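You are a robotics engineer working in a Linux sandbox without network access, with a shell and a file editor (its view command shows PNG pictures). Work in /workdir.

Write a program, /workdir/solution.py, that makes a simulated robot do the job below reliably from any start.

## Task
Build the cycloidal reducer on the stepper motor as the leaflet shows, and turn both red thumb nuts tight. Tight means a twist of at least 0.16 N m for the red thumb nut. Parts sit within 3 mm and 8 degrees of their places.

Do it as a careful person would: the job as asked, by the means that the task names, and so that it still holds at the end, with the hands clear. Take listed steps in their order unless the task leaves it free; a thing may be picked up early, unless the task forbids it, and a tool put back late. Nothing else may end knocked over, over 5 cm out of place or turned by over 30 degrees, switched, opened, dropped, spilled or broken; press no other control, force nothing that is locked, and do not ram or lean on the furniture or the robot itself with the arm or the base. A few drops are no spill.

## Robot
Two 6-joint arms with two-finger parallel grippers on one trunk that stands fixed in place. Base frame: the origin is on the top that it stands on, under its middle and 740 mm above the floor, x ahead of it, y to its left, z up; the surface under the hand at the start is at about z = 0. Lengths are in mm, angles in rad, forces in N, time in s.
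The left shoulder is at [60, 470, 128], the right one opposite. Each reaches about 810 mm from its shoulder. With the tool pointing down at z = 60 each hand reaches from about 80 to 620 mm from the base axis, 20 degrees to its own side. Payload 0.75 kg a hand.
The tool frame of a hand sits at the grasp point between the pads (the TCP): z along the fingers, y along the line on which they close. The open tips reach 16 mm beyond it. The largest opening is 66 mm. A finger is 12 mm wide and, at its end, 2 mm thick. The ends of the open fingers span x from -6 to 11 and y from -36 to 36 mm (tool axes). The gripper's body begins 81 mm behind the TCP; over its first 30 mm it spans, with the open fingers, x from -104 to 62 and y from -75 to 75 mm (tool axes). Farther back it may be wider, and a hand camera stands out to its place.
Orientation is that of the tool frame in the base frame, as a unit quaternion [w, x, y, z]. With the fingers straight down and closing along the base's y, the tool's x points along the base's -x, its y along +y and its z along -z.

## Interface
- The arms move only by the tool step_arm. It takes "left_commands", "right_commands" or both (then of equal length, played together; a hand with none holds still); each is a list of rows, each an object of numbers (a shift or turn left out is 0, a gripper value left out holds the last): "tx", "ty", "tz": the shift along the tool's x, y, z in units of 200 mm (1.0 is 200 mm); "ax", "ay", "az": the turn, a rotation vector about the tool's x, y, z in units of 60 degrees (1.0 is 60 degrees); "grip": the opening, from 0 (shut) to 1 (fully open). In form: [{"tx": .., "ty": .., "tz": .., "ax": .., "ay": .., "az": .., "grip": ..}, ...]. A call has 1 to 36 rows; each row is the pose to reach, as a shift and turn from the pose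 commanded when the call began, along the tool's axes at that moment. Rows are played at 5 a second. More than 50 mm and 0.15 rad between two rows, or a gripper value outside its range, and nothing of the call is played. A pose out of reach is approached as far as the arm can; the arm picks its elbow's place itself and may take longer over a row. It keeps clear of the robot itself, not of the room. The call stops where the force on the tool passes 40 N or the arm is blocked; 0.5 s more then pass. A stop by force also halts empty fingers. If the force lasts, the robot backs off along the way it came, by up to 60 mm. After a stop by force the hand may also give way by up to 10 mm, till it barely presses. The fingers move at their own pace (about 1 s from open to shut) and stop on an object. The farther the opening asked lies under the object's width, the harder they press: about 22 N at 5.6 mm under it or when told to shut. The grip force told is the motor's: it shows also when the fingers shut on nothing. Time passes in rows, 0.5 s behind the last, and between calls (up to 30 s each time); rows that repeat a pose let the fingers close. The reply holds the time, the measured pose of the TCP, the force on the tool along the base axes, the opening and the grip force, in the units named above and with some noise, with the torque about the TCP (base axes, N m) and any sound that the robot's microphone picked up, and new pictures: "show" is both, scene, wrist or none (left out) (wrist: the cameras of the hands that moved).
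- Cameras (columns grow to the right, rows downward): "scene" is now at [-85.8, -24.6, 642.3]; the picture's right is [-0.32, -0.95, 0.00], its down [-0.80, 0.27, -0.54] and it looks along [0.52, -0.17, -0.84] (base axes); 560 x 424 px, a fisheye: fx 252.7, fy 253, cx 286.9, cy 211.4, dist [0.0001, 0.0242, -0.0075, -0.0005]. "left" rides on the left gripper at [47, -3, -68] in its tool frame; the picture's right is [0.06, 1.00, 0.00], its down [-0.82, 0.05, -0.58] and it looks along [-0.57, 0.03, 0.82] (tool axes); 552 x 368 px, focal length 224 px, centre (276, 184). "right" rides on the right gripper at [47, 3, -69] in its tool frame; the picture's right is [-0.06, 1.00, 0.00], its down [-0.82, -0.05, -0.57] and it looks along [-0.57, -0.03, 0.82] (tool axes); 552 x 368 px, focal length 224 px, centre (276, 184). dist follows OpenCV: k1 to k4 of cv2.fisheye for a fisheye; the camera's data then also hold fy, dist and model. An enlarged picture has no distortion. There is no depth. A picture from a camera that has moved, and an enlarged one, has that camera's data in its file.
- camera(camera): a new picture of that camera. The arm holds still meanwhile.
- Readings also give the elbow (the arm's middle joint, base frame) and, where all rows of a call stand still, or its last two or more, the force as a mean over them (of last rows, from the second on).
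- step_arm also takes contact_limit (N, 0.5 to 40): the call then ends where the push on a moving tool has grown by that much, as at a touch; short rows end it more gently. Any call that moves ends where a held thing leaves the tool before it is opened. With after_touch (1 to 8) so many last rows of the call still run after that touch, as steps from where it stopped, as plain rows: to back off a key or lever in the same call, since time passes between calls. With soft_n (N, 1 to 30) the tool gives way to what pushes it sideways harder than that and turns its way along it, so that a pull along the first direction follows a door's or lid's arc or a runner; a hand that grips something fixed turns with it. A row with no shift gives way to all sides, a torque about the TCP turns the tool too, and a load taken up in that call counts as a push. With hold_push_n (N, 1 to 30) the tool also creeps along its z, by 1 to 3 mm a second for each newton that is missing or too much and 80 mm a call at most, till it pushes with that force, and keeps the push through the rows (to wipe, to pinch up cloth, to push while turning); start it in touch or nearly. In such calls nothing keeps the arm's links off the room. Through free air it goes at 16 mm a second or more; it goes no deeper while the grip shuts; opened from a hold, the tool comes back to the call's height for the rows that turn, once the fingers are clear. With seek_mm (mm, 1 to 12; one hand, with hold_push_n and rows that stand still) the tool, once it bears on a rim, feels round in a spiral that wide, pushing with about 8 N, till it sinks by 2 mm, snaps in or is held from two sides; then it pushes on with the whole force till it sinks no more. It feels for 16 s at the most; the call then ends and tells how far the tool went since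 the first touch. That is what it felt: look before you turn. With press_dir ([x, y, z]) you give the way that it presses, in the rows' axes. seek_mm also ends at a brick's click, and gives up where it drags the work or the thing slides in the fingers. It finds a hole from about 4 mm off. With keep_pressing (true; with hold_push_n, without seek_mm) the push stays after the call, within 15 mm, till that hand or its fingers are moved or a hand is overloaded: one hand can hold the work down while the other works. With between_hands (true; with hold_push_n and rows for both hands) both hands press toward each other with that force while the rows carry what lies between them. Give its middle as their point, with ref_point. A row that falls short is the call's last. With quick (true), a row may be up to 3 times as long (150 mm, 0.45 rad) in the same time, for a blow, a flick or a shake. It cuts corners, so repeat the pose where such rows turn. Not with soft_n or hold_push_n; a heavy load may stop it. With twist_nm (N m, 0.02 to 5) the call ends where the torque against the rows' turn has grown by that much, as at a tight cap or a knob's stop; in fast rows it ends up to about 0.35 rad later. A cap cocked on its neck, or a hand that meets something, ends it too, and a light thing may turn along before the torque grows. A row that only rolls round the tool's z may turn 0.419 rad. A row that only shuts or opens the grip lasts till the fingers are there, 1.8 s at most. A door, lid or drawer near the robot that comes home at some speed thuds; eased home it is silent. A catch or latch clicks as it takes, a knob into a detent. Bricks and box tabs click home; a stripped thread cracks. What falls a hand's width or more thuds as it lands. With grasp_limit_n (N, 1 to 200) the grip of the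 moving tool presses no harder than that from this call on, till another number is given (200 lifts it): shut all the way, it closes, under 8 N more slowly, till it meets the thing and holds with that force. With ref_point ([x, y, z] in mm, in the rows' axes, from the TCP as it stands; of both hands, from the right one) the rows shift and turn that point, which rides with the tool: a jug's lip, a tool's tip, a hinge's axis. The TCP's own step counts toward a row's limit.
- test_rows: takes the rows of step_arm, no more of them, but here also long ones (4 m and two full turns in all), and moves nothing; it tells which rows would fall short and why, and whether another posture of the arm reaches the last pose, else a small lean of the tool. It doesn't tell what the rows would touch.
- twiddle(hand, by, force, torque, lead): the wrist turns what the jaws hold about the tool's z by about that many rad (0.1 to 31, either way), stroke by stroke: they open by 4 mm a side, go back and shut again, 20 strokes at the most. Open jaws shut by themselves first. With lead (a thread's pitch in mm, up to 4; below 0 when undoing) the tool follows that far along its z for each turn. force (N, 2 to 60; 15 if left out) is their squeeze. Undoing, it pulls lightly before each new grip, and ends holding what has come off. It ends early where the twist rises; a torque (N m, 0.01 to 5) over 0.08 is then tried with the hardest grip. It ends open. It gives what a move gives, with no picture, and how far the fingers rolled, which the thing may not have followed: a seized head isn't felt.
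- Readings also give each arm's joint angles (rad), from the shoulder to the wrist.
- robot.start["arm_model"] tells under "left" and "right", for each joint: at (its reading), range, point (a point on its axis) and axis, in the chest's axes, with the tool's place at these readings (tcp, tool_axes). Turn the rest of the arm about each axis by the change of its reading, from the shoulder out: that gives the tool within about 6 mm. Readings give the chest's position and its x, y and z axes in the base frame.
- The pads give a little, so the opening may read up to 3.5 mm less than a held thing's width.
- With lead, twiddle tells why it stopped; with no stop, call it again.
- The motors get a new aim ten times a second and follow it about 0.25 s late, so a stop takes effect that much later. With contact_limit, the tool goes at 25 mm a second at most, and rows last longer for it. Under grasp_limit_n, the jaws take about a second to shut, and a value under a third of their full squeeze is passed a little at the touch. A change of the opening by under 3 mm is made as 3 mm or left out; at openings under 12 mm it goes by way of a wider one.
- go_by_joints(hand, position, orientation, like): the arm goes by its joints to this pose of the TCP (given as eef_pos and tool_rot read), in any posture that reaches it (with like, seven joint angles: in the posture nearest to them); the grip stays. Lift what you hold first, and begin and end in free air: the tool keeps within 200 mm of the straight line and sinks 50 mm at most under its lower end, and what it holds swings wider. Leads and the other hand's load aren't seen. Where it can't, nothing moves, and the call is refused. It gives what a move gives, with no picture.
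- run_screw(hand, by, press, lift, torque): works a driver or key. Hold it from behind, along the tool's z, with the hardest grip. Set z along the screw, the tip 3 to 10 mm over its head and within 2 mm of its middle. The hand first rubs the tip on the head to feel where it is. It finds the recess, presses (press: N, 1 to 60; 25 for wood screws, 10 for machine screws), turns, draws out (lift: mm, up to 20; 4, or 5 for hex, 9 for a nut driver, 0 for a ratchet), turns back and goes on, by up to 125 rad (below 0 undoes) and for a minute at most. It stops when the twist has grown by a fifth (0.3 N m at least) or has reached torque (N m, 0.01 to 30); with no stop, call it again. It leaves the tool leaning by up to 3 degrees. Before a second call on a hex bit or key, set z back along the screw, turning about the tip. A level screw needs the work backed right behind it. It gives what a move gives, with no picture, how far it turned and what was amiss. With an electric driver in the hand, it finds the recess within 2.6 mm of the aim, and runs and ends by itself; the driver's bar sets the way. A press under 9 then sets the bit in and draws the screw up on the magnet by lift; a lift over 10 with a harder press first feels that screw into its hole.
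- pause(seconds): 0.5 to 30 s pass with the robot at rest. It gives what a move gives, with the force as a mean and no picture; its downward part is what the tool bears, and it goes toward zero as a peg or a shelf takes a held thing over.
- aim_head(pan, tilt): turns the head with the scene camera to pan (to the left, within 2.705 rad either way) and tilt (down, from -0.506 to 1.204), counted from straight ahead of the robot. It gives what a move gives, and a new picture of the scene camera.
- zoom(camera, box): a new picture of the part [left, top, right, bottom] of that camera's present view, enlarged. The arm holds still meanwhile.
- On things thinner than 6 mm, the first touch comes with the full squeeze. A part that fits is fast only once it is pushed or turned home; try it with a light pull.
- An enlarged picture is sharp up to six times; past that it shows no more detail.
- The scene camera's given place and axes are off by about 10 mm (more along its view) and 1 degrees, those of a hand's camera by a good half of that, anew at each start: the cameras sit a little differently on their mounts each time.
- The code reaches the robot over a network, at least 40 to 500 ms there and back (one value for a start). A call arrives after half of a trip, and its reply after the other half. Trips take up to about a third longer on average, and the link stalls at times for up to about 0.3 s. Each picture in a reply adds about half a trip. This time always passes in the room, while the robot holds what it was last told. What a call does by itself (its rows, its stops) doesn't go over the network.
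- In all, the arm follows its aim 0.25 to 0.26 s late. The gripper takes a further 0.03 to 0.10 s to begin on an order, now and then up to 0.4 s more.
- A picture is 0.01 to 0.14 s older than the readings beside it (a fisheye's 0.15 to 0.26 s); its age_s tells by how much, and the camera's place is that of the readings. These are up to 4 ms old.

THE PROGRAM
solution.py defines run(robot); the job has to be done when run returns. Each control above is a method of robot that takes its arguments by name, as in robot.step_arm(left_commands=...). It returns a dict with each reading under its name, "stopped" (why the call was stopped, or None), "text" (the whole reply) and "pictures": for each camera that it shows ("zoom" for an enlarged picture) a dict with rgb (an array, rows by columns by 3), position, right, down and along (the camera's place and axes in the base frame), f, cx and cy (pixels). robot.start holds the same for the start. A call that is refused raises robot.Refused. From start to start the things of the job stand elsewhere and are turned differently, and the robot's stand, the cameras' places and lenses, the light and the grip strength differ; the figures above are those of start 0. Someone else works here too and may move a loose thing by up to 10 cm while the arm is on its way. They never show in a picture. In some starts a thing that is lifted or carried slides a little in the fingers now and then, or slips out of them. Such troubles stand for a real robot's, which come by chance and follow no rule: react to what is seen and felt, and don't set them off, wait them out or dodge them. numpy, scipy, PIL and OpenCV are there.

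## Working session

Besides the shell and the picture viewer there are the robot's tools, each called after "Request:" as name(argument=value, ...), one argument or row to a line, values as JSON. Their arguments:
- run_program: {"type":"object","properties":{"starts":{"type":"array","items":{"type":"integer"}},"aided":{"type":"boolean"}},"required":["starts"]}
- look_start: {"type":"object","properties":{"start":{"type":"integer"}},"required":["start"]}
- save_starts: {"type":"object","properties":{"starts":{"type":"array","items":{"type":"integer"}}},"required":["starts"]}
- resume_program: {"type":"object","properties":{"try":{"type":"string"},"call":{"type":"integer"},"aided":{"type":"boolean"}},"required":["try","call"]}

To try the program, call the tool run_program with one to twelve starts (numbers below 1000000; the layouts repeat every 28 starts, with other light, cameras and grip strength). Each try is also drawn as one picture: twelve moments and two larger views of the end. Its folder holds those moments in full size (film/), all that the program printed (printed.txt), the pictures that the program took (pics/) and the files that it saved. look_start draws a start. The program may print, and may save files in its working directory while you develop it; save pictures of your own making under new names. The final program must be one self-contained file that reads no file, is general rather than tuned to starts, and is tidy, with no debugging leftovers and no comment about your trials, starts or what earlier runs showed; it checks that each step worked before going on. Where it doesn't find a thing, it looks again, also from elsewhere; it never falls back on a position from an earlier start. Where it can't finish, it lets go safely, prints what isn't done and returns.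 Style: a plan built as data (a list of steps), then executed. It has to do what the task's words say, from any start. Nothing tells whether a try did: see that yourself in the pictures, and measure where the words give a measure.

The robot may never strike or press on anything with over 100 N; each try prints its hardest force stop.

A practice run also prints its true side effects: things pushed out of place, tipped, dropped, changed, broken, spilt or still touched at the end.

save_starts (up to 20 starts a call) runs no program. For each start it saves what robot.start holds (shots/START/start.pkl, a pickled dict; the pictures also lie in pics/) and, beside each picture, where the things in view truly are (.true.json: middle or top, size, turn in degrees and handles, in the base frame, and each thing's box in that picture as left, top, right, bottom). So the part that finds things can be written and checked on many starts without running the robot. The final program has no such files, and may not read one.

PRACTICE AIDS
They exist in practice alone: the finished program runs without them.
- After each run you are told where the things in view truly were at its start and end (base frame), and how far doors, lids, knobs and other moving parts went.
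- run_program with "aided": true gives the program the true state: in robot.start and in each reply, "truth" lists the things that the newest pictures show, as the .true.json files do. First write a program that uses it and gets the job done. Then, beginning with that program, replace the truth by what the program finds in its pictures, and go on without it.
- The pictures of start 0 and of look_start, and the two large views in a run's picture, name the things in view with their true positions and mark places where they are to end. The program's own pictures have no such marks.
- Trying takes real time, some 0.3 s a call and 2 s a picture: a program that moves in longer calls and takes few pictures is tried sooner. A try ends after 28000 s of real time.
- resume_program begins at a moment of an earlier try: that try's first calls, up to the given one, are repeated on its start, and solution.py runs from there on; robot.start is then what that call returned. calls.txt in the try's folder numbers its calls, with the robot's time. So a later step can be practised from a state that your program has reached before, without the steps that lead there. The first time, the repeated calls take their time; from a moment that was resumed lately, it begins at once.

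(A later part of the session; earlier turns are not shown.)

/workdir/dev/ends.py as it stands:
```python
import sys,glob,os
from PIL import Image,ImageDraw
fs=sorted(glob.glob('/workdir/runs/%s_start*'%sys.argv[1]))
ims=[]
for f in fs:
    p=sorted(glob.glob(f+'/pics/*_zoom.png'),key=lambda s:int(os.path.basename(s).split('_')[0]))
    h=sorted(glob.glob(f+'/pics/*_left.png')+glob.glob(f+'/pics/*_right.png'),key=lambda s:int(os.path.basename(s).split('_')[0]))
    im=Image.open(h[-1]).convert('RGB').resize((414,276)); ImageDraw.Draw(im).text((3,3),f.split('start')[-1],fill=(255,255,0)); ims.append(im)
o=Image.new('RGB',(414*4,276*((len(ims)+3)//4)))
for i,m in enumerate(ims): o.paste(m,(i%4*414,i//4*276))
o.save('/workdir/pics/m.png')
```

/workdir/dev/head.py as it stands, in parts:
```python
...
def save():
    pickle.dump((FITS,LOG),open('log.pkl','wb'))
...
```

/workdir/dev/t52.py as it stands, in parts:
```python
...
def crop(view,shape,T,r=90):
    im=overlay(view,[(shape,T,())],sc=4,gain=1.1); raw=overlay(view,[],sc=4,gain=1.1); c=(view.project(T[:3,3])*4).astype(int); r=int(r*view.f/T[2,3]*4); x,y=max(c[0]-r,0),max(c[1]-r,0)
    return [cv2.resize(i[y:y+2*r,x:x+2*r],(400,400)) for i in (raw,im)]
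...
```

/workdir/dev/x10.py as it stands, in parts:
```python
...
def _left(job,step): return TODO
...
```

Request:
run_program(
  starts=[140,141,142,143,144,145,146,147,148,149,150,151],
  aided=false,
)

```text
start 140: the program ran to its end; ended at 1344 s after 770 calls; force stops 0; side effects: none; picture: runs/052_start140/film.png
truly, at the start (base frame, mm): roller middle [329.0, 176.0, 8.0], turned 151.0 degrees; roller middle [283.0, 72.0, 8.0], turned 23.0 degrees; roller middle [364.0, 90.0, 8.0], turned 71.0 degrees; roller middle [337.0, -112.0, 8.0], turned 73.0 degrees; roller middle [410.0, 33.0, 8.0], turned 39.0 degrees; lobed disc middle [247.0, 147.0, 10.0], turned -15.0 degrees; output flange middle [298.0, -179.0, 24.0], turned 145.0 degrees; cover middle [233.0, -335.0, 8.0], turned -25.0 degrees; red thumb nut middle [88.0, -300.0, 7.0], turned -45.0 degrees; red thumb nut middle [390.0, -154.0, 7.0], turned 1.0 degrees; leaflet middle [552.0, -62.0, 133.0], turned -85.0 degrees; brass thumb nut middle [265.0, 325.0, 7.0], turned 90.0 degrees; brass thumb nut middle [205.0, 325.0, 7.0], turned 90.0 degrees; toothed rack middle [271.0, 425.0, 16.0], turned 86.0 degrees; cover plate middle [355.0, 425.0, 9.0], turned -2.0 degrees
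truly, at the end (base frame, mm): roller middle [304.0, 0.0, 68.0], turned 54.0 degrees; roller middle [318.0, -30.0, 68.0], turned -8.0 degrees; roller middle [246.0, -13.0, 68.0], turned -69.0 degrees; roller middle [304.0, -60.0, 68.0], turned -67.0 degrees; roller middle [271.0, 8.0, 68.0], turned -127.0 degrees; lobed disc middle [282.0, -30.0, 70.0], turned 0.0 degrees; output flange middle [280.0, -30.0, 87.0], turned 118.0 degrees; cover middle [279.0, -30.0, 94.0], turned 90.0 degrees; red thumb nut middle [280.0, 26.0, 97.0], turned 60.0 degrees; red thumb nut middle [280.0, -86.0, 97.0], turned 95.0 degrees; toothed rack middle [271.0, 425.0, 16.0], turned 86.0 degrees; cover plate middle [355.0, 425.0, 9.0], turned -2.0 degrees; brass thumb nut middle [265.0, 325.0, 7.0], turned 90.0 degrees; toothed rack middle [195.0, 424.0, 16.0], turned -87.0 degrees; brass thumb nut middle [205.0, 325.0, 7.0], turned 90.0 degrees; leaflet middle [544.0, 590.0, 133.0], turned -90.0 degrees
The right hand has tightened a nut with 0.28 N m.
The left hand has tightened a nut with 0.26 N m.
The reducer is built, and both nuts are tight.

start 141: the program ran to its end; ended at 1513 s after 753 calls; force stops 0; side effects: none; picture: runs/052_start141/film.png
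truly, at the start (base frame, mm): roller middle [468.0, 295.0, 8.0], turned 10.0 degrees; roller middle [286.0, -74.0, 8.0], turned 99.0 degrees; roller middle [331.0, 264.0, 8.0], turned 102.0 degrees; roller middle [411.0, -5.0, 8.0], turned 108.0 degrees; roller middle [397.0, 61.0, 8.0], turned -86.0 degrees; lobed disc middle [207.0, 243.0, 10.0], turned 99.0 degrees; output flange middle [332.0, 113.0, 24.0], turned -22.0 degrees; cover middle [265.0, -256.0, 8.0], turned -69.0 degrees; red thumb nut middle [452.0, -272.0, 7.0], turned -169.0 degrees; red thumb nut middle [245.0, 59.0, 7.0], turned -25.0 degrees; brass thumb nut middle [315.0, 375.0, 7.0], turned 90.0 degrees; leaflet middle [567.0, 36.0, 133.0], turned -87.0 degrees; brass thumb nut middle [255.0, 375.0, 7.0], turned 90.0 degrees; toothed rack middle [320.0, 476.0, 16.0], turned 86.0 degrees; cover plate middle [405.0, 475.0, 9.0], turned -2.0 degrees; toothed rack middle [244.0, 475.0, 16.0], turned -87.0 degrees
truly, at the end (base frame, mm): roller middle [354.0, -10.0, 68.0], turned 157.0 degrees; roller middle [296.0, 37.0, 68.0], turned -150.0 degrees; roller middle [354.0, 50.0, 68.0], turned 113.0 degrees; roller middle [321.0, 57.0, 68.0], turned -96.0 degrees; roller middle [368.0, 21.0, 68.0], turned 146.0 degrees; lobed disc middle [332.0, 20.0, 70.0], turned 120.0 degrees; output flange middle [330.0, 20.0, 87.0], turned 59.0 degrees; cover middle [329.0, 21.0, 94.0], turned 90.0 degrees; red thumb nut middle [330.0, -36.0, 97.0], turned -14.0 degrees; red thumb nut middle [330.0, 76.0, 97.0], turned 142.0 degrees; brass thumb nut middle [315.0, 375.0, 7.0], turned 90.0 degrees; brass thumb nut middle [255.0, 375.0, 7.0], turned 90.0 degrees; toothed rack middle [320.0, 476.0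, 16.0], turned 86.0 degrees; toothed rack middle [244.0, 475.0, 16.0], turned -87.0 degrees; cover plate middle [405.0, 475.0, 9.0], turned -2.0 degrees; leaflet middle [593.0, 640.0, 133.0], turned -90.0 degrees
Trouble while trying to start both red thumb nuts on the studs: the left arm did not arrive: stopped in row 4 (left hand): the held thing left the tool; the commanded pose is now the measured one.
The left hand has tightened a nut with 0.26 N m.
The right hand has tightened a nut with 0.26 N m.
The reducer is built, and both nuts are tight.

start 142: the program ran to its end; ended at 1224 s after 737 calls; force stops 0; side effects: none; picture: runs/052_start142/film.png
truly, at the start (base frame, mm): roller middle [329.0, 208.0, 8.0], turned -122.0 degrees; roller middle [376.0, 70.0, 8.0], turned 117.0 degrees; lobed disc middle [307.0, 85.0, 10.0], turned -57.0 degrees; output flange middle [178.0, 12.0, 24.0], turned 48.0 degrees; cover middle [302.0, -280.0, 8.0], turned 136.0 degrees; red thumb nut middle [286.0, -141.0, 7.0], turned 41.0 degrees; red thumb nut middle [332.0, -142.0, 7.0], turned 93.0 degrees; brass thumb nut middle [265.0, 325.0, 7.0], turned 90.0 degrees; leaflet middle [548.0, -13.0, 133.0], turned -92.0 degrees; brass thumb nut middle [205.0, 325.0, 7.0], turned 90.0 degrees; toothed rack middle [271.0, 425.0, 16.0], turned 86.0 degrees; cover plate middle [355.0, 425.0, 9.0], turned -2.0 degrees; toothed rack middle [195.0, 424.0, 16.0], turned -87.0 degrees; leaflet middle [544.0, 590.0, 133.0], turned -90.0 degrees
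truly, at the end (base frame, mm): roller middle [246.0, -14.0, 68.0], turned -38.0 degrees; roller middle [303.0, -60.0, 68.0], turned 160.0 degrees; roller middle [271.0, -68.0, 68.0], turned -81.0 degrees; roller middle [245.0, -46.0, 68.0], turned 126.0 degrees; roller middle [304.0, 0.0, 68.0], turned -80.0 degrees; roller middle [318.0, -30.0, 68.0], turned 141.0 degrees; roller middle [271.0, 7.0, 68.0], turned -123.0 degrees; lobed disc middle [283.0, -30.0, 70.0], turned 0.0 degrees; output flange middle [281.0, -30.0, 87.0], turned 58.0 degrees; cover middle [280.0, -30.0, 94.0], turned 90.0 degrees; red thumb nut middle [280.0, 26.0, 97.0], turned 164.0 degrees; red thumb nut middle [280.0, -86.0, 97.0], turned 94.0 degrees; toothed rack middle [271.0, 425.0, 16.0], turned 86.0 degrees; cover plate middle [355.0, 425.0, 9.0], turned -2.0 degrees; brass thumb nut middle [265.0, 325.0, 7.0], turned 90.0 degrees; toothed rack middle [195.0, 424.0, 16.0], turned -87.0 degrees
Trouble while trying to slide the seven rollers onto the pins: the roller sits badly in the left hand.
The right hand has tightened a nut with 0.30 N m.
The left hand has tightened a nut with 0.25 N m.
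The reducer is built, and both nuts are tight.

start 143: the program ran to its end; ended at 1252 s after 796 calls; force stops 0; side effects: none; picture: runs/052_start143/film.png
truly, at the start (base frame, mm): roller middle [263.0, 139.0, 8.0], turned 73.0 degrees; roller middle [305.0, 136.0, 8.0], turned -35.0 degrees; roller middle [416.0, -82.0, 8.0], turned 89.0 degrees; lobed disc middle [392.0, 203.0, 10.0], turned -4.0 degrees; output flange middle [297.0, 199.0, 24.0], turned 5.0 degrees; cover middle [341.0, -201.0, 8.0], turned -137.0 degrees; red thumb nut middle [171.0, -196.0, 7.0], turned -149.0 degrees; red thumb nut middle [217.0, -168.0, 7.0], turned 167.0 degrees; brass thumb nut middle [265.0, 375.0, 7.0], turned 90.0 degrees; brass thumb nut middle [205.0, 375.0, 7.0], turned 90.0 degrees; toothed rack middle [271.0, 475.0, 16.0], turned 86.0 degrees; leaflet middle [566.0, 38.0, 133.0], turned -88.0 degrees; cover plate middle [355.0, 475.0, 9.0], turned -2.0 degrees; toothed rack middle [195.0, 474.0, 16.0], turned -87.0 degrees
truly, at the end (base frame, mm): roller middle [303.0, 50.0, 68.0], turned 159.0 degrees; roller middle [271.0, -17.0, 68.0], turned 82.0 degrees; roller middle [318.0, 19.0, 68.0], turned 144.0 degrees; roller middle [246.0, 3.0, 68.0], turned -78.0 degrees; roller middle [304.0, -10.0, 68.0], turned -112.0 degrees; roller middle [246.0, 37.0, 68.0], turned 148.0 degrees; roller middle [271.0, 57.0, 68.0], turned 171.0 degrees; lobed disc middle [283.0, 19.0, 70.0], turned 60.0 degrees; output flange middle [280.0, 20.0, 87.0], turned 2.0 degrees; cover middle [280.0, 19.0, 94.0], turned -90.0 degrees; red thumb nut middle [280.0, -36.0, 97.0], turned -47.0 degrees; red thumb nut middle [280.0, 76.0,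 97.0], turned -169.0 degrees; toothed rack middle [271.0, 475.0, 16.0], turned 86.0 degrees; brass thumb nut middle [265.0, 375.0, 7.0], turned 90.0 degrees; brass thumb nut middle [205.0, 375.0, 7.0], turned 90.0 degrees; cover plate middle [355.0, 475.0, 9.0], turned -2.0 degrees
The left hand has tightened a nut with 0.32 N m.
The right hand has tightened a nut with 0.29 N m.
The reducer is built, and both nuts are tight.

start 144: the program ran to its end; ended at 1210 s after 795 calls; force stops 0; side effects: none; picture: runs/052_start144/film.png
truly, at the start (base frame, mm): roller middle [404.0, 188.0, 8.0], turned -10.0 degrees; roller middle [302.0, 143.0, 8.0], turned 109.0 degrees; lobed disc middle [427.0, -14.0, 10.0], turned -91.0 degrees; output flange middle [438.0, 121.0, 24.0], turned -150.0 degrees; cover middle [398.0, -158.0, 8.0], turned -90.0 degrees; red thumb nut middle [154.0, -26.0, 7.0], turned 170.0 degrees; red thumb nut middle [262.0, -25.0, 7.0], turned 38.0 degrees; brass thumb nut middle [315.0, 375.0, 7.0], turned 90.0 degrees; brass thumb nut middle [255.0, 375.0, 7.0], turned 90.0 degrees; toothed rack middle [320.0, 476.0, 16.0], turned 86.0 degrees; leaflet middle [611.0, -36.0, 133.0], turned -87.0 degrees; cover plate middle [405.0, 475.0, 9.0], turned -2.0 degrees; toothed rack middle [244.0, 475.0, 16.0], turned -87.0 degrees
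truly, at the end (base frame, mm): roller middle [321.0, 58.0, 68.0], turned -72.0 degrees; roller middle [353.0, -10.0, 68.0], turned 59.0 degrees; roller middle [296.0, 3.0, 68.0], turned -132.0 degrees; roller middle [296.0, 37.0, 68.0], turned -23.0 degrees; roller middle [368.0, 21.0, 68.0], turned 67.0 degrees; roller middle [322.0, -17.0, 68.0], turned 79.0 degrees; roller middle [354.0, 50.0, 68.0], turned -27.0 degrees; lobed disc middle [332.0, 20.0, 70.0], turned 0.0 degrees; output flange middle [330.0, 20.0, 87.0], turned 120.0 degrees; cover middle [330.0, 19.0, 94.0], turned 90.0 degrees; red thumb nut middle [330.0, -36.0, 97.0], turned -66.0 degrees; red thumb nut middle [330.0, 76.0, 97.0], turned 11.0 degrees; brass thumb nut middle [315.0, 375.0, 7.0], turned 90.0 degrees; brass thumb nut middle [255.0, 375.0, 7.0], turned 90.0 degrees; toothed rack middle [320.0, 476.0, 16.0], turned 86.0 degrees; toothed rack middle [244.0, 475.0, 16.0], turned -87.0 degrees
The left hand has tightened a nut with 0.31 N m.
The right hand has tightened a nut with 0.27 N m.
The reducer is built, and both nuts are tight.

start 145: the program ran to its end; ended at 1435 s after 786 calls; force stops 0; side effects: none; picture: runs/052_start145/film.png
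truly, at the start (base frame, mm): roller middle [268.0, -178.0, 8.0], turned -112.0 degrees; roller middle [429.0, 174.0, 8.0], turned -10.0 degrees; roller middle [300.0, 38.0, 8.0], turned -126.0 degrees; roller middle [423.0, 23.0, 8.0], turned -10.0 degrees; roller middle [242.0, -97.0, 8.0], turned 118.0 degrees; roller middle [402.0, 115.0, 8.0], turned -161.0 degrees; lobed disc middle [434.0, -202.0, 10.0], turned -179.0 degrees; output flange middle [68.0, -251.0, 24.0], turned -153.0 degrees; cover middle [277.0, -299.0, 8.0], turned -74.0 degrees; red thumb nut middle [342.0, 19.0, 7.0], turned -47.0 degrees; red thumb nut middle [154.0, -55.0, 7.0], turned -171.0 degrees; leaflet middle [602.0, -27.0, 133.0], turned -91.0 degrees; brass thumb nut middle [315.0, 275.0, 7.0], turned 90.0 degrees; brass thumb nut middle [255.0, 275.0, 7.0], turned 90.0 degrees; toothed rack middle [320.0, 376.0, 16.0], turned 86.0 degrees; toothed rack middle [244.0, 375.0, 16.0], turned -87.0 degrees
truly, at the end (base frame, mm): roller middle [368.0, -80.0, 68.0], turned 155.0 degrees; roller middle [296.0, -64.0, 68.0], turned -36.0 degrees; roller middle [321.0, -117.0, 68.0], turned 83.0 degrees; roller middle [322.0, -42.0, 68.0], turned -127.0 degrees; roller middle [354.0, -110.0, 68.0], turned 122.0 degrees; roller middle [354.0, -50.0, 68.0], turned 68.0 degrees; lobed disc middle [333.0, -80.0, 70.0], turned 120.0 degrees; output flange middle [330.0, -80.0, 87.0], turned -121.0 degrees; cover middle [330.0, -81.0, 94.0], turned -90.0 degrees; red thumb nut middle [330.0, -136.0, 97.0], turned 133.0 degrees; red thumb nut middle [330.0, -24.0, 97.0], turned -166.0 degrees; toothed rack middle [244.0, 375.0, 16.0], turned -87.0 degrees; toothed rack middle [320.0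, 376.0, 16.0], turned 86.0 degrees; brass thumb nut middle [315.0, 275.0, 7.0], turned 90.0 degrees; brass thumb nut middle [255.0, 275.0, 7.0], turned 90.0 degrees; cover plate middle [405.0, 375.0, 9.0], turned -2.0 degrees
The right hand has tightened a nut with 0.28 N m.
The right hand has tightened a nut with 0.26 N m.
The reducer is built, and both nuts are tight.

start 146: the program ran to its end; ended at 1245 s after 741 calls; force stops 0; side effects: none; picture: runs/052_start146/film.png
truly, at the start (base frame, mm): roller middle [374.0, 325.0, 8.0], turned -15.0 degrees; roller middle [427.0, -56.0, 8.0], turned -39.0 degrees; roller middle [391.0, 91.0, 8.0], turned 124.0 degrees; roller middle [305.0, 145.0, 8.0], turned 13.0 degrees; roller middle [373.0, -83.0, 8.0], turned 105.0 degrees; lobed disc middle [401.0, 177.0, 10.0], turned 21.0 degrees; output flange middle [105.0, -37.0, 24.0], turned -16.0 degrees; cover middle [308.0, -356.0, 8.0], turned -73.0 degrees; red thumb nut middle [76.0, -206.0, 7.0], turned -127.0 degrees; red thumb nut middle [243.0, 43.0, 7.0], turned -171.0 degrees; leaflet middle [577.0, -52.0, 133.0], turned -95.0 degrees; brass thumb nut middle [315.0, 375.0, 7.0], turned 90.0 degrees; brass thumb nut middle [255.0, 375.0, 7.0], turned 90.0 degrees; toothed rack middle [321.0, 475.0, 16.0], turned 86.0 degrees; cover plate middle [405.0, 475.0, 9.0], turned -2.0 degrees; toothed rack middle [245.0, 474.0, 16.0], turned -87.0 degrees
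truly, at the end (base frame, mm): roller middle [321.0, 57.0, 68.0], turned 127.0 degrees; roller middle [295.0, 36.0, 68.0], turned 52.0 degrees; roller middle [295.0, 3.0, 68.0], turned 79.0 degrees; roller middle [353.0, -10.0, 68.0], turned -171.0 degrees; roller middle [368.0, 20.0, 68.0], turned 177.0 degrees; roller middle [354.0, 50.0, 68.0], turned 43.0 degrees; roller middle [322.0, -17.0, 68.0], turned 55.0 degrees; lobed disc middle [332.0, 20.0, 70.0], turned 60.0 degrees; output flange middle [330.0, 20.0, 87.0], turned 0.0 degrees; cover middle [330.0, 20.0, 94.0], turned 89.0 degrees; red thumb nut middle [330.0, -36.0, 97.0], turned -49.0 degrees; red thumb nut middle [330.0, 76.0, 97.0], turned 28.0 degrees; brass thumb nut middle [255.0, 375.0, 7.0], turned 90.0 degrees; brass thumb nut middle [315.0, 375.0, 7.0], turned 90.0 degrees; toothed rack middle [321.0, 475.0, 16.0], turned 86.0 degrees; toothed rack middle [245.0, 474.0, 16.0], turned -87.0 degrees
The left hand has tightened a nut with 0.25 N m.
The right hand has tightened a nut with 0.28 N m.
The reducer is built, and both nuts are tight.

start 147: the program ran to its end; ended at 1437 s after 741 calls; force stops 0; side effects: none; picture: runs/052_start147/film.png
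truly, at the start (base frame, mm): roller middle [280.0, 90.0, 8.0], turned -18.0 degrees; roller middle [305.0, 270.0, 8.0], turned -106.0 degrees; roller middle [267.0, 162.0, 8.0], turned 115.0 degrees; roller middle [408.0, -17.0, 8.0], turned 1.0 degrees; lobed disc middle [342.0, 184.0, 10.0], turned -67.0 degrees; output flange middle [227.0, -62.0, 24.0], turned 169.0 degrees; cover middle [374.0, -245.0, 8.0], turned 115.0 degrees; red thumb nut middle [62.0, -133.0, 7.0], turned 15.0 degrees; red thumb nut middle [244.0, -240.0, 7.0], turned 19.0 degrees; brass thumb nut middle [315.0, 325.0, 7.0], turned 90.0 degrees; brass thumb nut middle [255.0, 325.0, 7.0], turned 90.0 degrees; leaflet middle [609.0, -80.0, 133.0], turned -90.0 degrees; toothed rack middle [320.0, 426.0, 16.0], turned 86.0 degrees; cover plate middle [405.0, 425.0, 9.0], turned -2.0 degrees; toothed rack middle [244.0, 425.0, 16.0], turned -87.0 degrees
truly, at the end (base frame, mm): roller middle [354.0, 0.0, 68.0], turned 111.0 degrees; roller middle [296.0, -13.0, 68.0], turned 112.0 degrees; roller middle [321.0, 8.0, 68.0], turned -141.0 degrees; roller middle [354.0, -60.0, 68.0], turned 126.0 degrees; roller middle [368.0, -30.0, 68.0], turned -18.0 degrees; lobed disc middle [333.0, -30.0, 70.0], turned 60.0 degrees; output flange middle [331.0, -30.0, 87.0], turned 121.0 degrees; cover middle [330.0, -30.0, 94.0], turned 89.0 degrees; red thumb nut middle [330.0, 26.0, 97.0], turned -121.0 degrees; red thumb nut middle [330.0, -86.0, 97.0], turned 148.0 degrees; toothed rack middle [320.0, 426.0, 16.0], turned 86.0 degrees; brass thumb nut middle [315.0, 325.0, 7.0], turned 90.0 degrees; toothed rack middle [244.0, 425.0, 16.0], turned -87.0 degrees; brass thumb nut middle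 [255.0, 325.0, 7.0], turned 90.0 degrees; cover plate middle [405.0, 425.0, 9.0], turned -2.0 degrees; leaflet middle [593.0, 590.0, 133.0], turned -90.0 degrees
The right hand has tightened a nut with 0.26 N m.
The left hand has tightened a nut with 0.26 N m.
The reducer is built, and both nuts are tight.

start 148: the program ran to its end; ended at 1345 s after 730 calls; force stops 0; side effects: none; picture: runs/052_start148/film.png
truly, at the start (base frame, mm): roller middle [285.0, 217.0, 8.0], turned -3.0 degrees; roller middle [400.0, 119.0, 8.0], turned 116.0 degrees; roller middle [403.0, 162.0, 8.0], turned 10.0 degrees; lobed disc middle [187.0, 181.0, 10.0], turned -96.0 degrees; output flange middle [151.0, -155.0, 24.0], turned -62.0 degrees; cover middle [334.0, -153.0, 8.0], turned -96.0 degrees; red thumb nut middle [202.0, -249.0, 7.0], turned 113.0 degrees; red thumb nut middle [424.0, -39.0, 7.0], turned -89.0 degrees; leaflet middle [557.0, -19.0, 133.0], turned -88.0 degrees; brass thumb nut middle [265.0, 375.0, 7.0], turned 90.0 degrees; brass thumb nut middle [205.0, 375.0, 7.0], turned 90.0 degrees; toothed rack middle [271.0, 475.0, 16.0], turned 86.0 degrees; cover plate middle [355.0, 475.0, 9.0], turned -2.0 degrees
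truly, at the end (base frame, mm): roller middle [304.0, -10.0, 68.0], turned 5.0 degrees; roller middle [304.0, 50.0, 68.0], turned 42.0 degrees; roller middle [271.0, 57.0, 68.0], turned -153.0 degrees; roller middle [271.0, -17.0, 68.0], turned 37.0 degrees; roller middle [246.0, 37.0, 68.0], turned -80.0 degrees; roller middle [318.0, 20.0, 68.0], turned 160.0 degrees; lobed disc middle [283.0, 20.0, 70.0], turned 0.0 degrees; output flange middle [280.0, 20.0, 87.0], turned 0.0 degrees; cover middle [280.0, 20.0, 94.0], turned -90.0 degrees; red thumb nut middle [280.0, -36.0, 97.0], turned -137.0 degrees; red thumb nut middle [280.0, 76.0, 97.0], turned -122.0 degrees; toothed rack middle [271.0, 475.0, 16.0], turned 86.0 degrees; brass thumb nut middle [265.0, 375.0, 7.0], turned 90.0 degrees; cover plate middle [355.0, 475.0, 9.0], turned -2.0 degrees; brass thumb nut middle [205.0, 375.0, 7.0], turned 90.0 degrees; toothed rack middle [195.0, 474.0, 16.0], turned -87.0 degrees
The left hand has tightened a nut with 0.29 N m.
The right hand has tightened a nut with 0.29 N m.
The reducer is built, and both nuts are tight.

start 149: the program ran to its end; ended at 1167 s after 707 calls; force stops 0; side effects: none; picture: runs/052_start149/film.png
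truly, at the start (base frame, mm): roller middle [315.0, 164.0, 8.0], turned 89.0 degrees; roller middle [392.0, 150.0, 8.0], turned 25.0 degrees; roller middle [323.0, 280.0, 8.0], turned -32.0 degrees; roller middle [398.0, -7.0, 8.0], turned -94.0 degrees; lobed disc middle [181.0, -66.0, 10.0], turned 9.0 degrees; output flange middle [80.0, -216.0, 24.0], turned 2.0 degrees; cover middle [369.0, -215.0, 8.0], turned 49.0 degrees; red thumb nut middle [297.0, -326.0, 7.0], turned -19.0 degrees; red thumb nut middle [173.0, 2.0, 7.0], turned 78.0 degrees; leaflet middle [566.0, 53.0, 133.0], turned -89.0 degrees; brass thumb nut middle [265.0, 375.0, 7.0], turned 90.0 degrees; brass thumb nut middle [205.0, 375.0, 7.0], turned 90.0 degrees; toothed rack middle [270.0, 476.0, 16.0], turned 86.0 degrees; cover plate middle [355.0, 475.0, 9.0], turned -2.0 degrees; toothed rack middle [194.0, 475.0, 16.0], turned -87.0 degrees
truly, at the end (base frame, mm): roller middle [304.0, -10.0, 68.0], turned 64.0 degrees; roller middle [304.0, 50.0, 68.0], turned 85.0 degrees; roller middle [271.0, 58.0, 68.0], turned 58.0 degrees; roller middle [318.0, 20.0, 68.0], turned -83.0 degrees; roller middle [245.0, 36.0, 68.0], turned -22.0 degrees; lobed disc middle [283.0, 20.0, 70.0], turned -60.0 degrees; output flange middle [280.0, 21.0, 87.0], turned -120.0 degrees; cover middle [280.0, 20.0, 94.0], turned 90.0 degrees; red thumb nut middle [280.0, -36.0, 97.0], turned 98.0 degrees; red thumb nut middle [280.0, 76.0, 97.0], turned -116.0 degrees; brass thumb nut middle [265.0, 375.0, 7.0], turned 90.0 degrees; toothed rack middle [270.0, 476.0, 16.0], turned 86.0 degrees; brass thumb nut middle [205.0, 375.0, 7.0], turned 90.0 degrees; cover plate middle [355.0, 475.0, 9.0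], turned -2.0 degrees; toothed rack middle [194.0, 475.0, 16.0], turned -87.0 degrees; leaflet middle [543.0, 640.0, 133.0], turned -90.0 degrees
The left hand has tightened a nut with 0.28 N m.
The right hand has tightened a nut with 0.27 N m.
The reducer is built, and both nuts are tight.

start 150: the program ran to its end; ended at 1314 s after 747 calls; force stops 0; side effects: none; picture: runs/052_start150/film.png
truly, at the start (base frame, mm): roller middle [423.0, 38.0, 8.0], turned 167.0 degrees; roller middle [403.0, 144.0, 8.0], turned -92.0 degrees; roller middle [286.0, 298.0, 8.0], turned 6.0 degrees; roller middle [390.0, 54.0, 8.0], turned 14.0 degrees; lobed disc middle [300.0, 121.0, 10.0], turned 3.0 degrees; output flange middle [152.0, -42.0, 24.0], turned -155.0 degrees; cover middle [373.0, -112.0, 8.0], turned 171.0 degrees; red thumb nut middle [393.0, -24.0, 7.0], turned -11.0 degrees; red thumb nut middle [286.0, -349.0, 7.0], turned -86.0 degrees; brass thumb nut middle [265.0, 375.0, 7.0], turned 90.0 degrees; leaflet middle [568.0, 52.0, 133.0], turned -89.0 degrees; brass thumb nut middle [205.0, 375.0, 7.0], turned 90.0 degrees; cover plate middle [355.0, 475.0, 9.0], turned -2.0 degrees; toothed rack middle [270.0, 476.0, 16.0], turned 86.0 degrees; toothed rack middle [194.0, 475.0, 16.0], turned -87.0 degrees; leaflet middle [543.0, 640.0, 133.0], turned -90.0 degrees
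truly, at the end (base frame, mm): roller middle [246.0, 37.0, 68.0], turned 50.0 degrees; roller middle [272.0, -17.0, 68.0], turned -160.0 degrees; roller middle [304.0, -9.0, 68.0], turned 8.0 degrees; roller middle [271.0, 58.0, 68.0], turned 112.0 degrees; roller middle [304.0, 50.0, 68.0], turned 179.0 degrees; roller middle [318.0, 20.0, 68.0], turned 54.0 degrees; lobed disc middle [283.0, 20.0, 70.0], turned 120.0 degrees; output flange middle [280.0, 21.0, 87.0], turned -180.0 degrees; cover middle [281.0, 21.0, 94.0], turned 90.0 degrees; red thumb nut middle [280.0, 76.0, 97.0], turned 13.0 degrees; red thumb nut middle [280.0, -36.0, 97.0], turned 36.0 degrees; brass thumb nut middle [265.0, 375.0, 7.0], turned 90.0 degrees; toothed rack middle [270.0, 476.0, 16.0], turned 86.0 degrees; cover plate middle [355.0, 475.0, 9.0], turned -2.0 degrees; brass thumb nut middle [205.0, 375.0, 7.0], turned 90.0 degrees; toothed rack middle [194.0, 475.0, 16.0], turned -87.0 degrees
Trouble while trying to slide the seven rollers onto the pins: the roller is not where it was.
Trouble while trying to start both red thumb nuts on the studs: the left hand does not settle.
The left hand has tightened a nut with 0.28 N m.
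The right hand has tightened a nut with 0.27 N m.
The reducer is built, and both nuts are tight.

start 151: the program ran to its end; ended at 1530 s after 899 calls; force stops 0; side effects: none; picture: runs/052_start151/film.png
truly, at the start (base frame, mm): roller middle [434.0, -126.0, 8.0], turned -37.0 degrees; roller middle [326.0, 225.0, 8.0], turned -51.0 degrees; roller middle [293.0, 87.0, 8.0], turned 103.0 degrees; lobed disc middle [420.0, 194.0, 10.0], turned 150.0 degrees; output flange middle [434.0, 9.0, 24.0], turned -8.0 degrees; cover middle [361.0, -180.0, 8.0], turned 92.0 degrees; red thumb nut middle [431.0, -67.0, 7.0], turned 116.0 degrees; brass thumb nut middle [315.0, 325.0, 7.0], turned 90.0 degrees; brass thumb nut middle [255.0, 325.0, 7.0], turned 90.0 degrees; leaflet middle [601.0, -61.0, 133.0], turned -88.0 degrees; toothed rack middle [321.0, 425.0, 16.0], turned 86.0 degrees; cover plate middle [405.0, 425.0, 9.0], turned -2.0 degrees; toothed rack middle [245.0, 424.0, 16.0], turned -87.0 degrees
truly, at the end (base frame, mm): roller middle [295.0, -13.0, 68.0], turned 65.0 degrees; roller middle [368.0, -30.0, 68.0], turned 134.0 degrees; roller middle [321.0, 7.0, 68.0], turned 54.0 degrees; roller middle [353.0, -60.0, 68.0], turned 81.0 degrees; roller middle [354.0, 0.0, 68.0], turned 4.0 degrees; lobed disc middle [332.0, -30.0, 70.0], turned -60.0 degrees; output flange middle [330.0, -30.0, 87.0], turned -179.0 degrees; cover middle [330.0, -29.0, 94.0], turned 89.0 degrees; red thumb nut middle [330.0, -86.0, 97.0], turned -106.0 degrees; red thumb nut middle [330.0, 26.0, 97.0], turned -68.0 degrees; toothed rack middle [321.0, 425.0, 16.0], turned 86.0 degrees; brass thumb nut middle [315.0, 325.0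, 7.0], turned 90.0 degrees; toothed rack middle [245.0, 424.0, 16.0], turned -87.0 degrees; brass thumb nut middle [255.0, 325.0, 7.0], turned 90.0 degrees; cover plate middle [405.0, 425.0, 9.0], turned -2.0 degrees; leaflet middle [594.0, 590.0, 133.0], turned -90.0 degrees
Trouble while trying to slide the seven rollers onto the pins: the roller is not where it was.
Trouble while trying to set the output flange's pins into the disc: the right arm did not arrive: stopped in row 8 (right hand): the held thing left the tool; the commanded pose is now the measured one.
Trouble while trying to set the output flange's pins into the disc: the right arm did not arrive: stopped in row 5 (right hand): the held thing left the tool; the commanded pose is now the measured one.
The right hand has tightened a nut with 0.28 N m.
The left hand has tightened a nut with 0.32 N m.
The reducer is built, and both nuts are tight.
```

```bash
cd /workdir; cmp solution.py dev/final_v5.py && cmp solution.py runs/052_start151/solution.py && echo same; grep -n -E "open\(|note\(|truth|pickle" solution.py; python3 dev/ends.py 052; cp pics/m.png pics/ends052.png
cat > dev/seven3.py <<'E'
import sys,glob,os,cv2,numpy as np
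from PIL import Image,ImageDraw
ims=[]
for s in sys.argv[2:]:
    f='/workdir/runs/%s_start%s'%(sys.argv[1],s)
    h=sorted(glob.glob(f+'/pics/*_left.png')+glob.glob(f+'/pics/*_right.png'),key=lambda s:int(os.path.basename(s).split('_')[0]))
    def score(p):
        v=cv2.cvtColor(cv2.imread(p),cv2.COLOR_BGR2HSV).astype(int); m=((v[...,0]>=15)&(v[...,0]<=27)&(v[...,1]>90)&(v[...,2]>40)).astype(np.uint8)
        o=((v[...,0]>=4)&(v[...,0]<=14)&(v[...,1]>150)&(v[...,2]>60))[40:200,200:350].sum(); b=((v[...,0]>=100)&(v[...,0]<=118)&(v[...,1]>170))[40:200,200:350].sum()
        st=cv2.connectedComponentsWithStats(m[:230,130:420].copy())[2][1:]; return ((st[:,4]>45)&(st[:,2]<50)&(st[:,3]<50)).sum()*(o+b>2500)
    o=np.array([score(p) for p in h]); order=np.argsort(-o,kind='stable'); a=order[0]; b=next(j for j in order if abs(j-a)>4)
    for j in (a,b):
        im=Image.open(h[j]).convert('RGB').crop((110,0,440,250)); ImageDraw.Draw(im).text((3,3),s+' '+os.path.basename(h[j]),fill=(255,255,0)); ims.append(im)
o=Image.new('RGB',(330*4,250*((len(ims)+3)//4)))
for i,m in enumerate(ims): o.paste(m,(i%4*330,i//4*250))
o.save('/workdir/pics/seven.png')
E
python3 dev/seven3.py 052 140 141 145 147 148 149 150 151
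```

```text
same
```

View /workdir/pics/ends052.png

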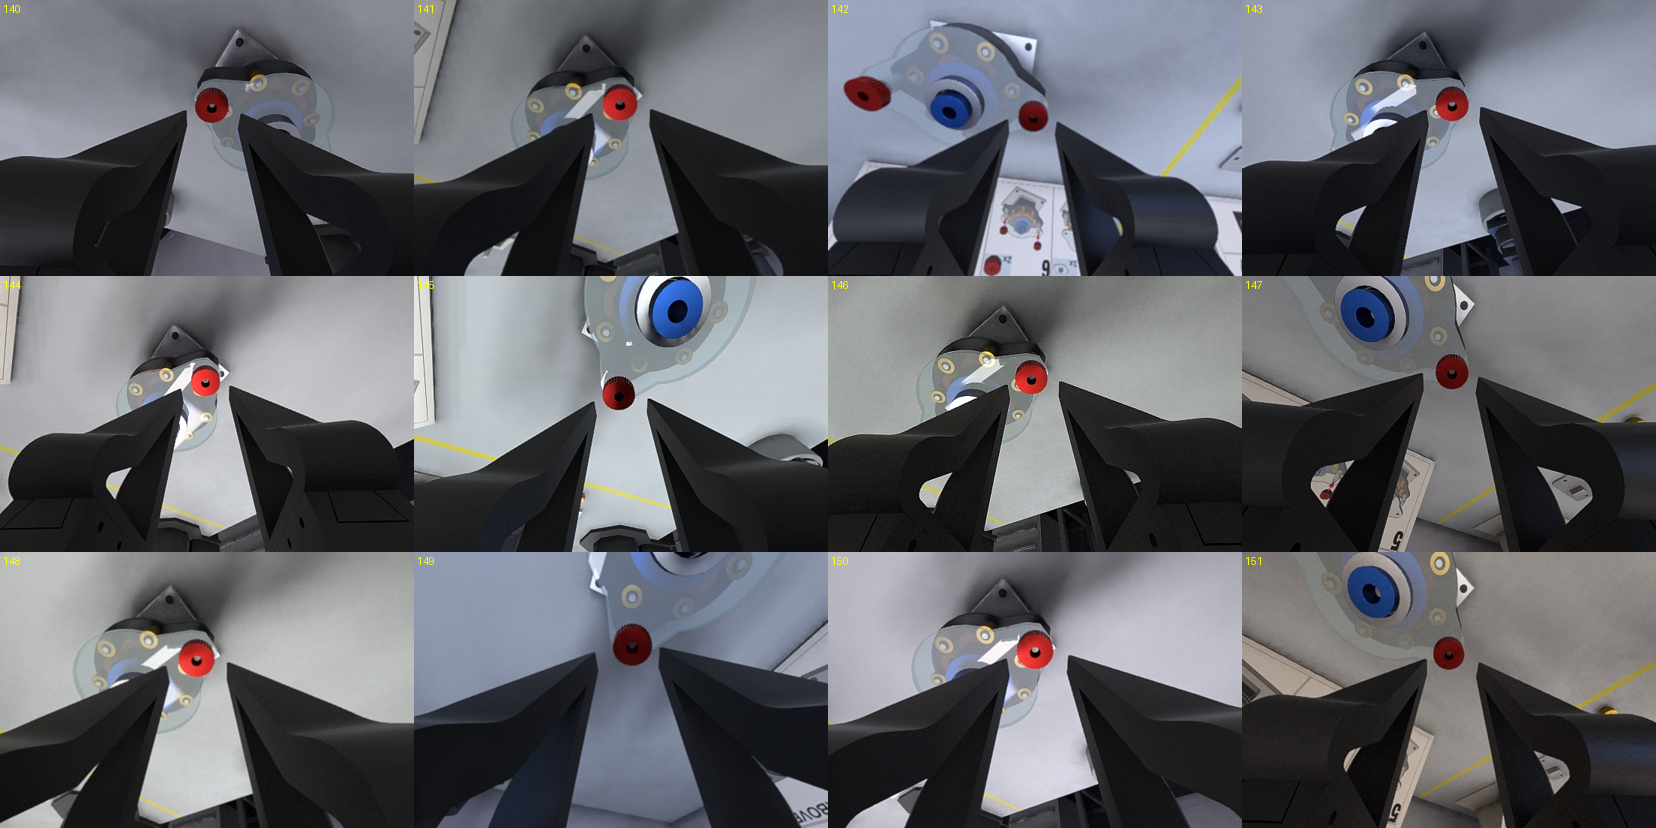

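View /workdir/pics/seven.png

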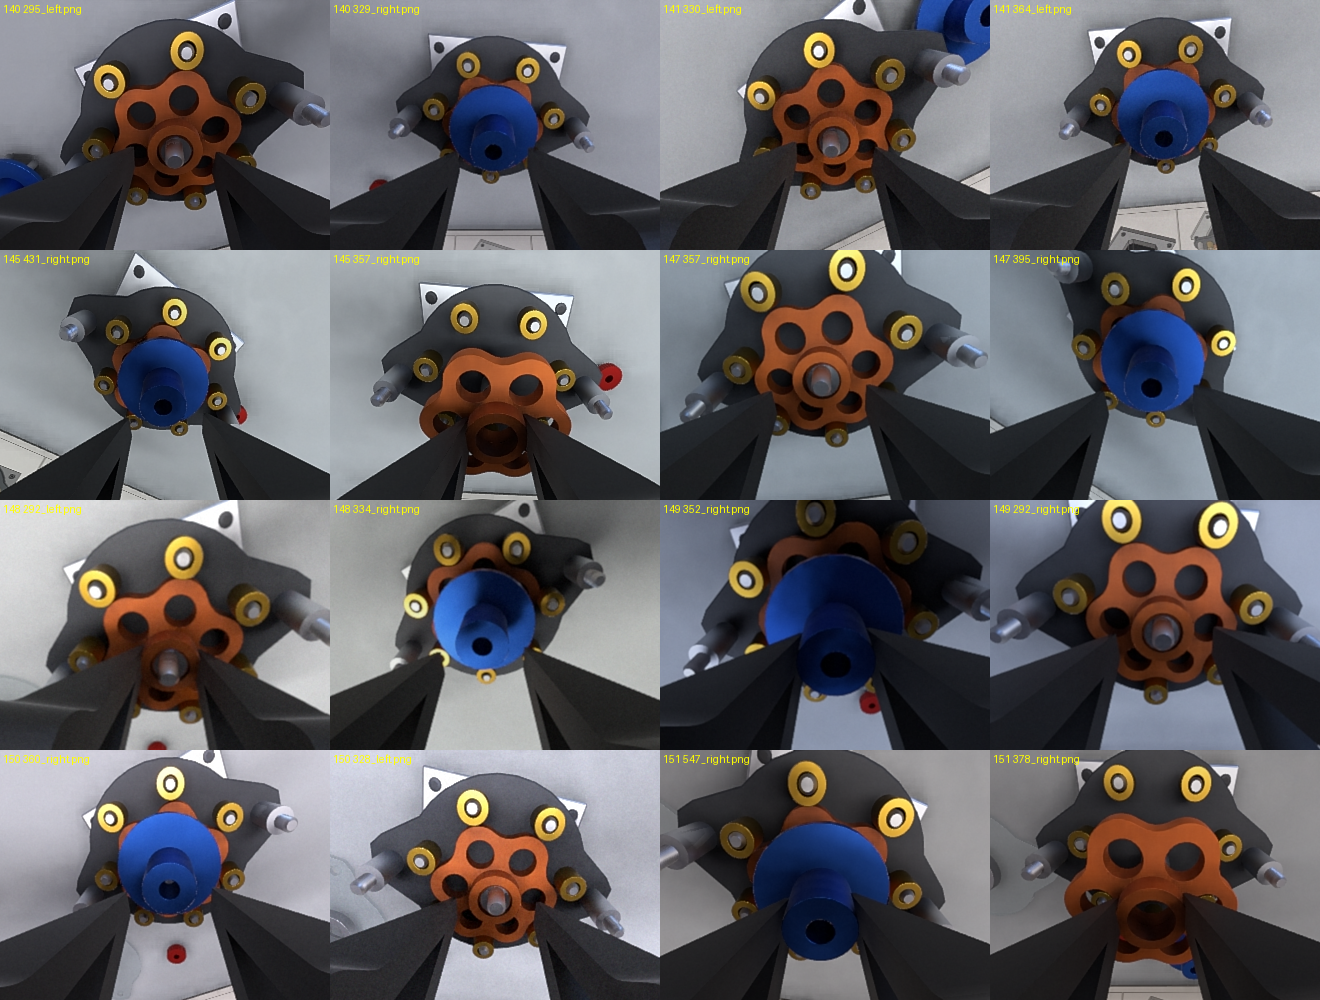

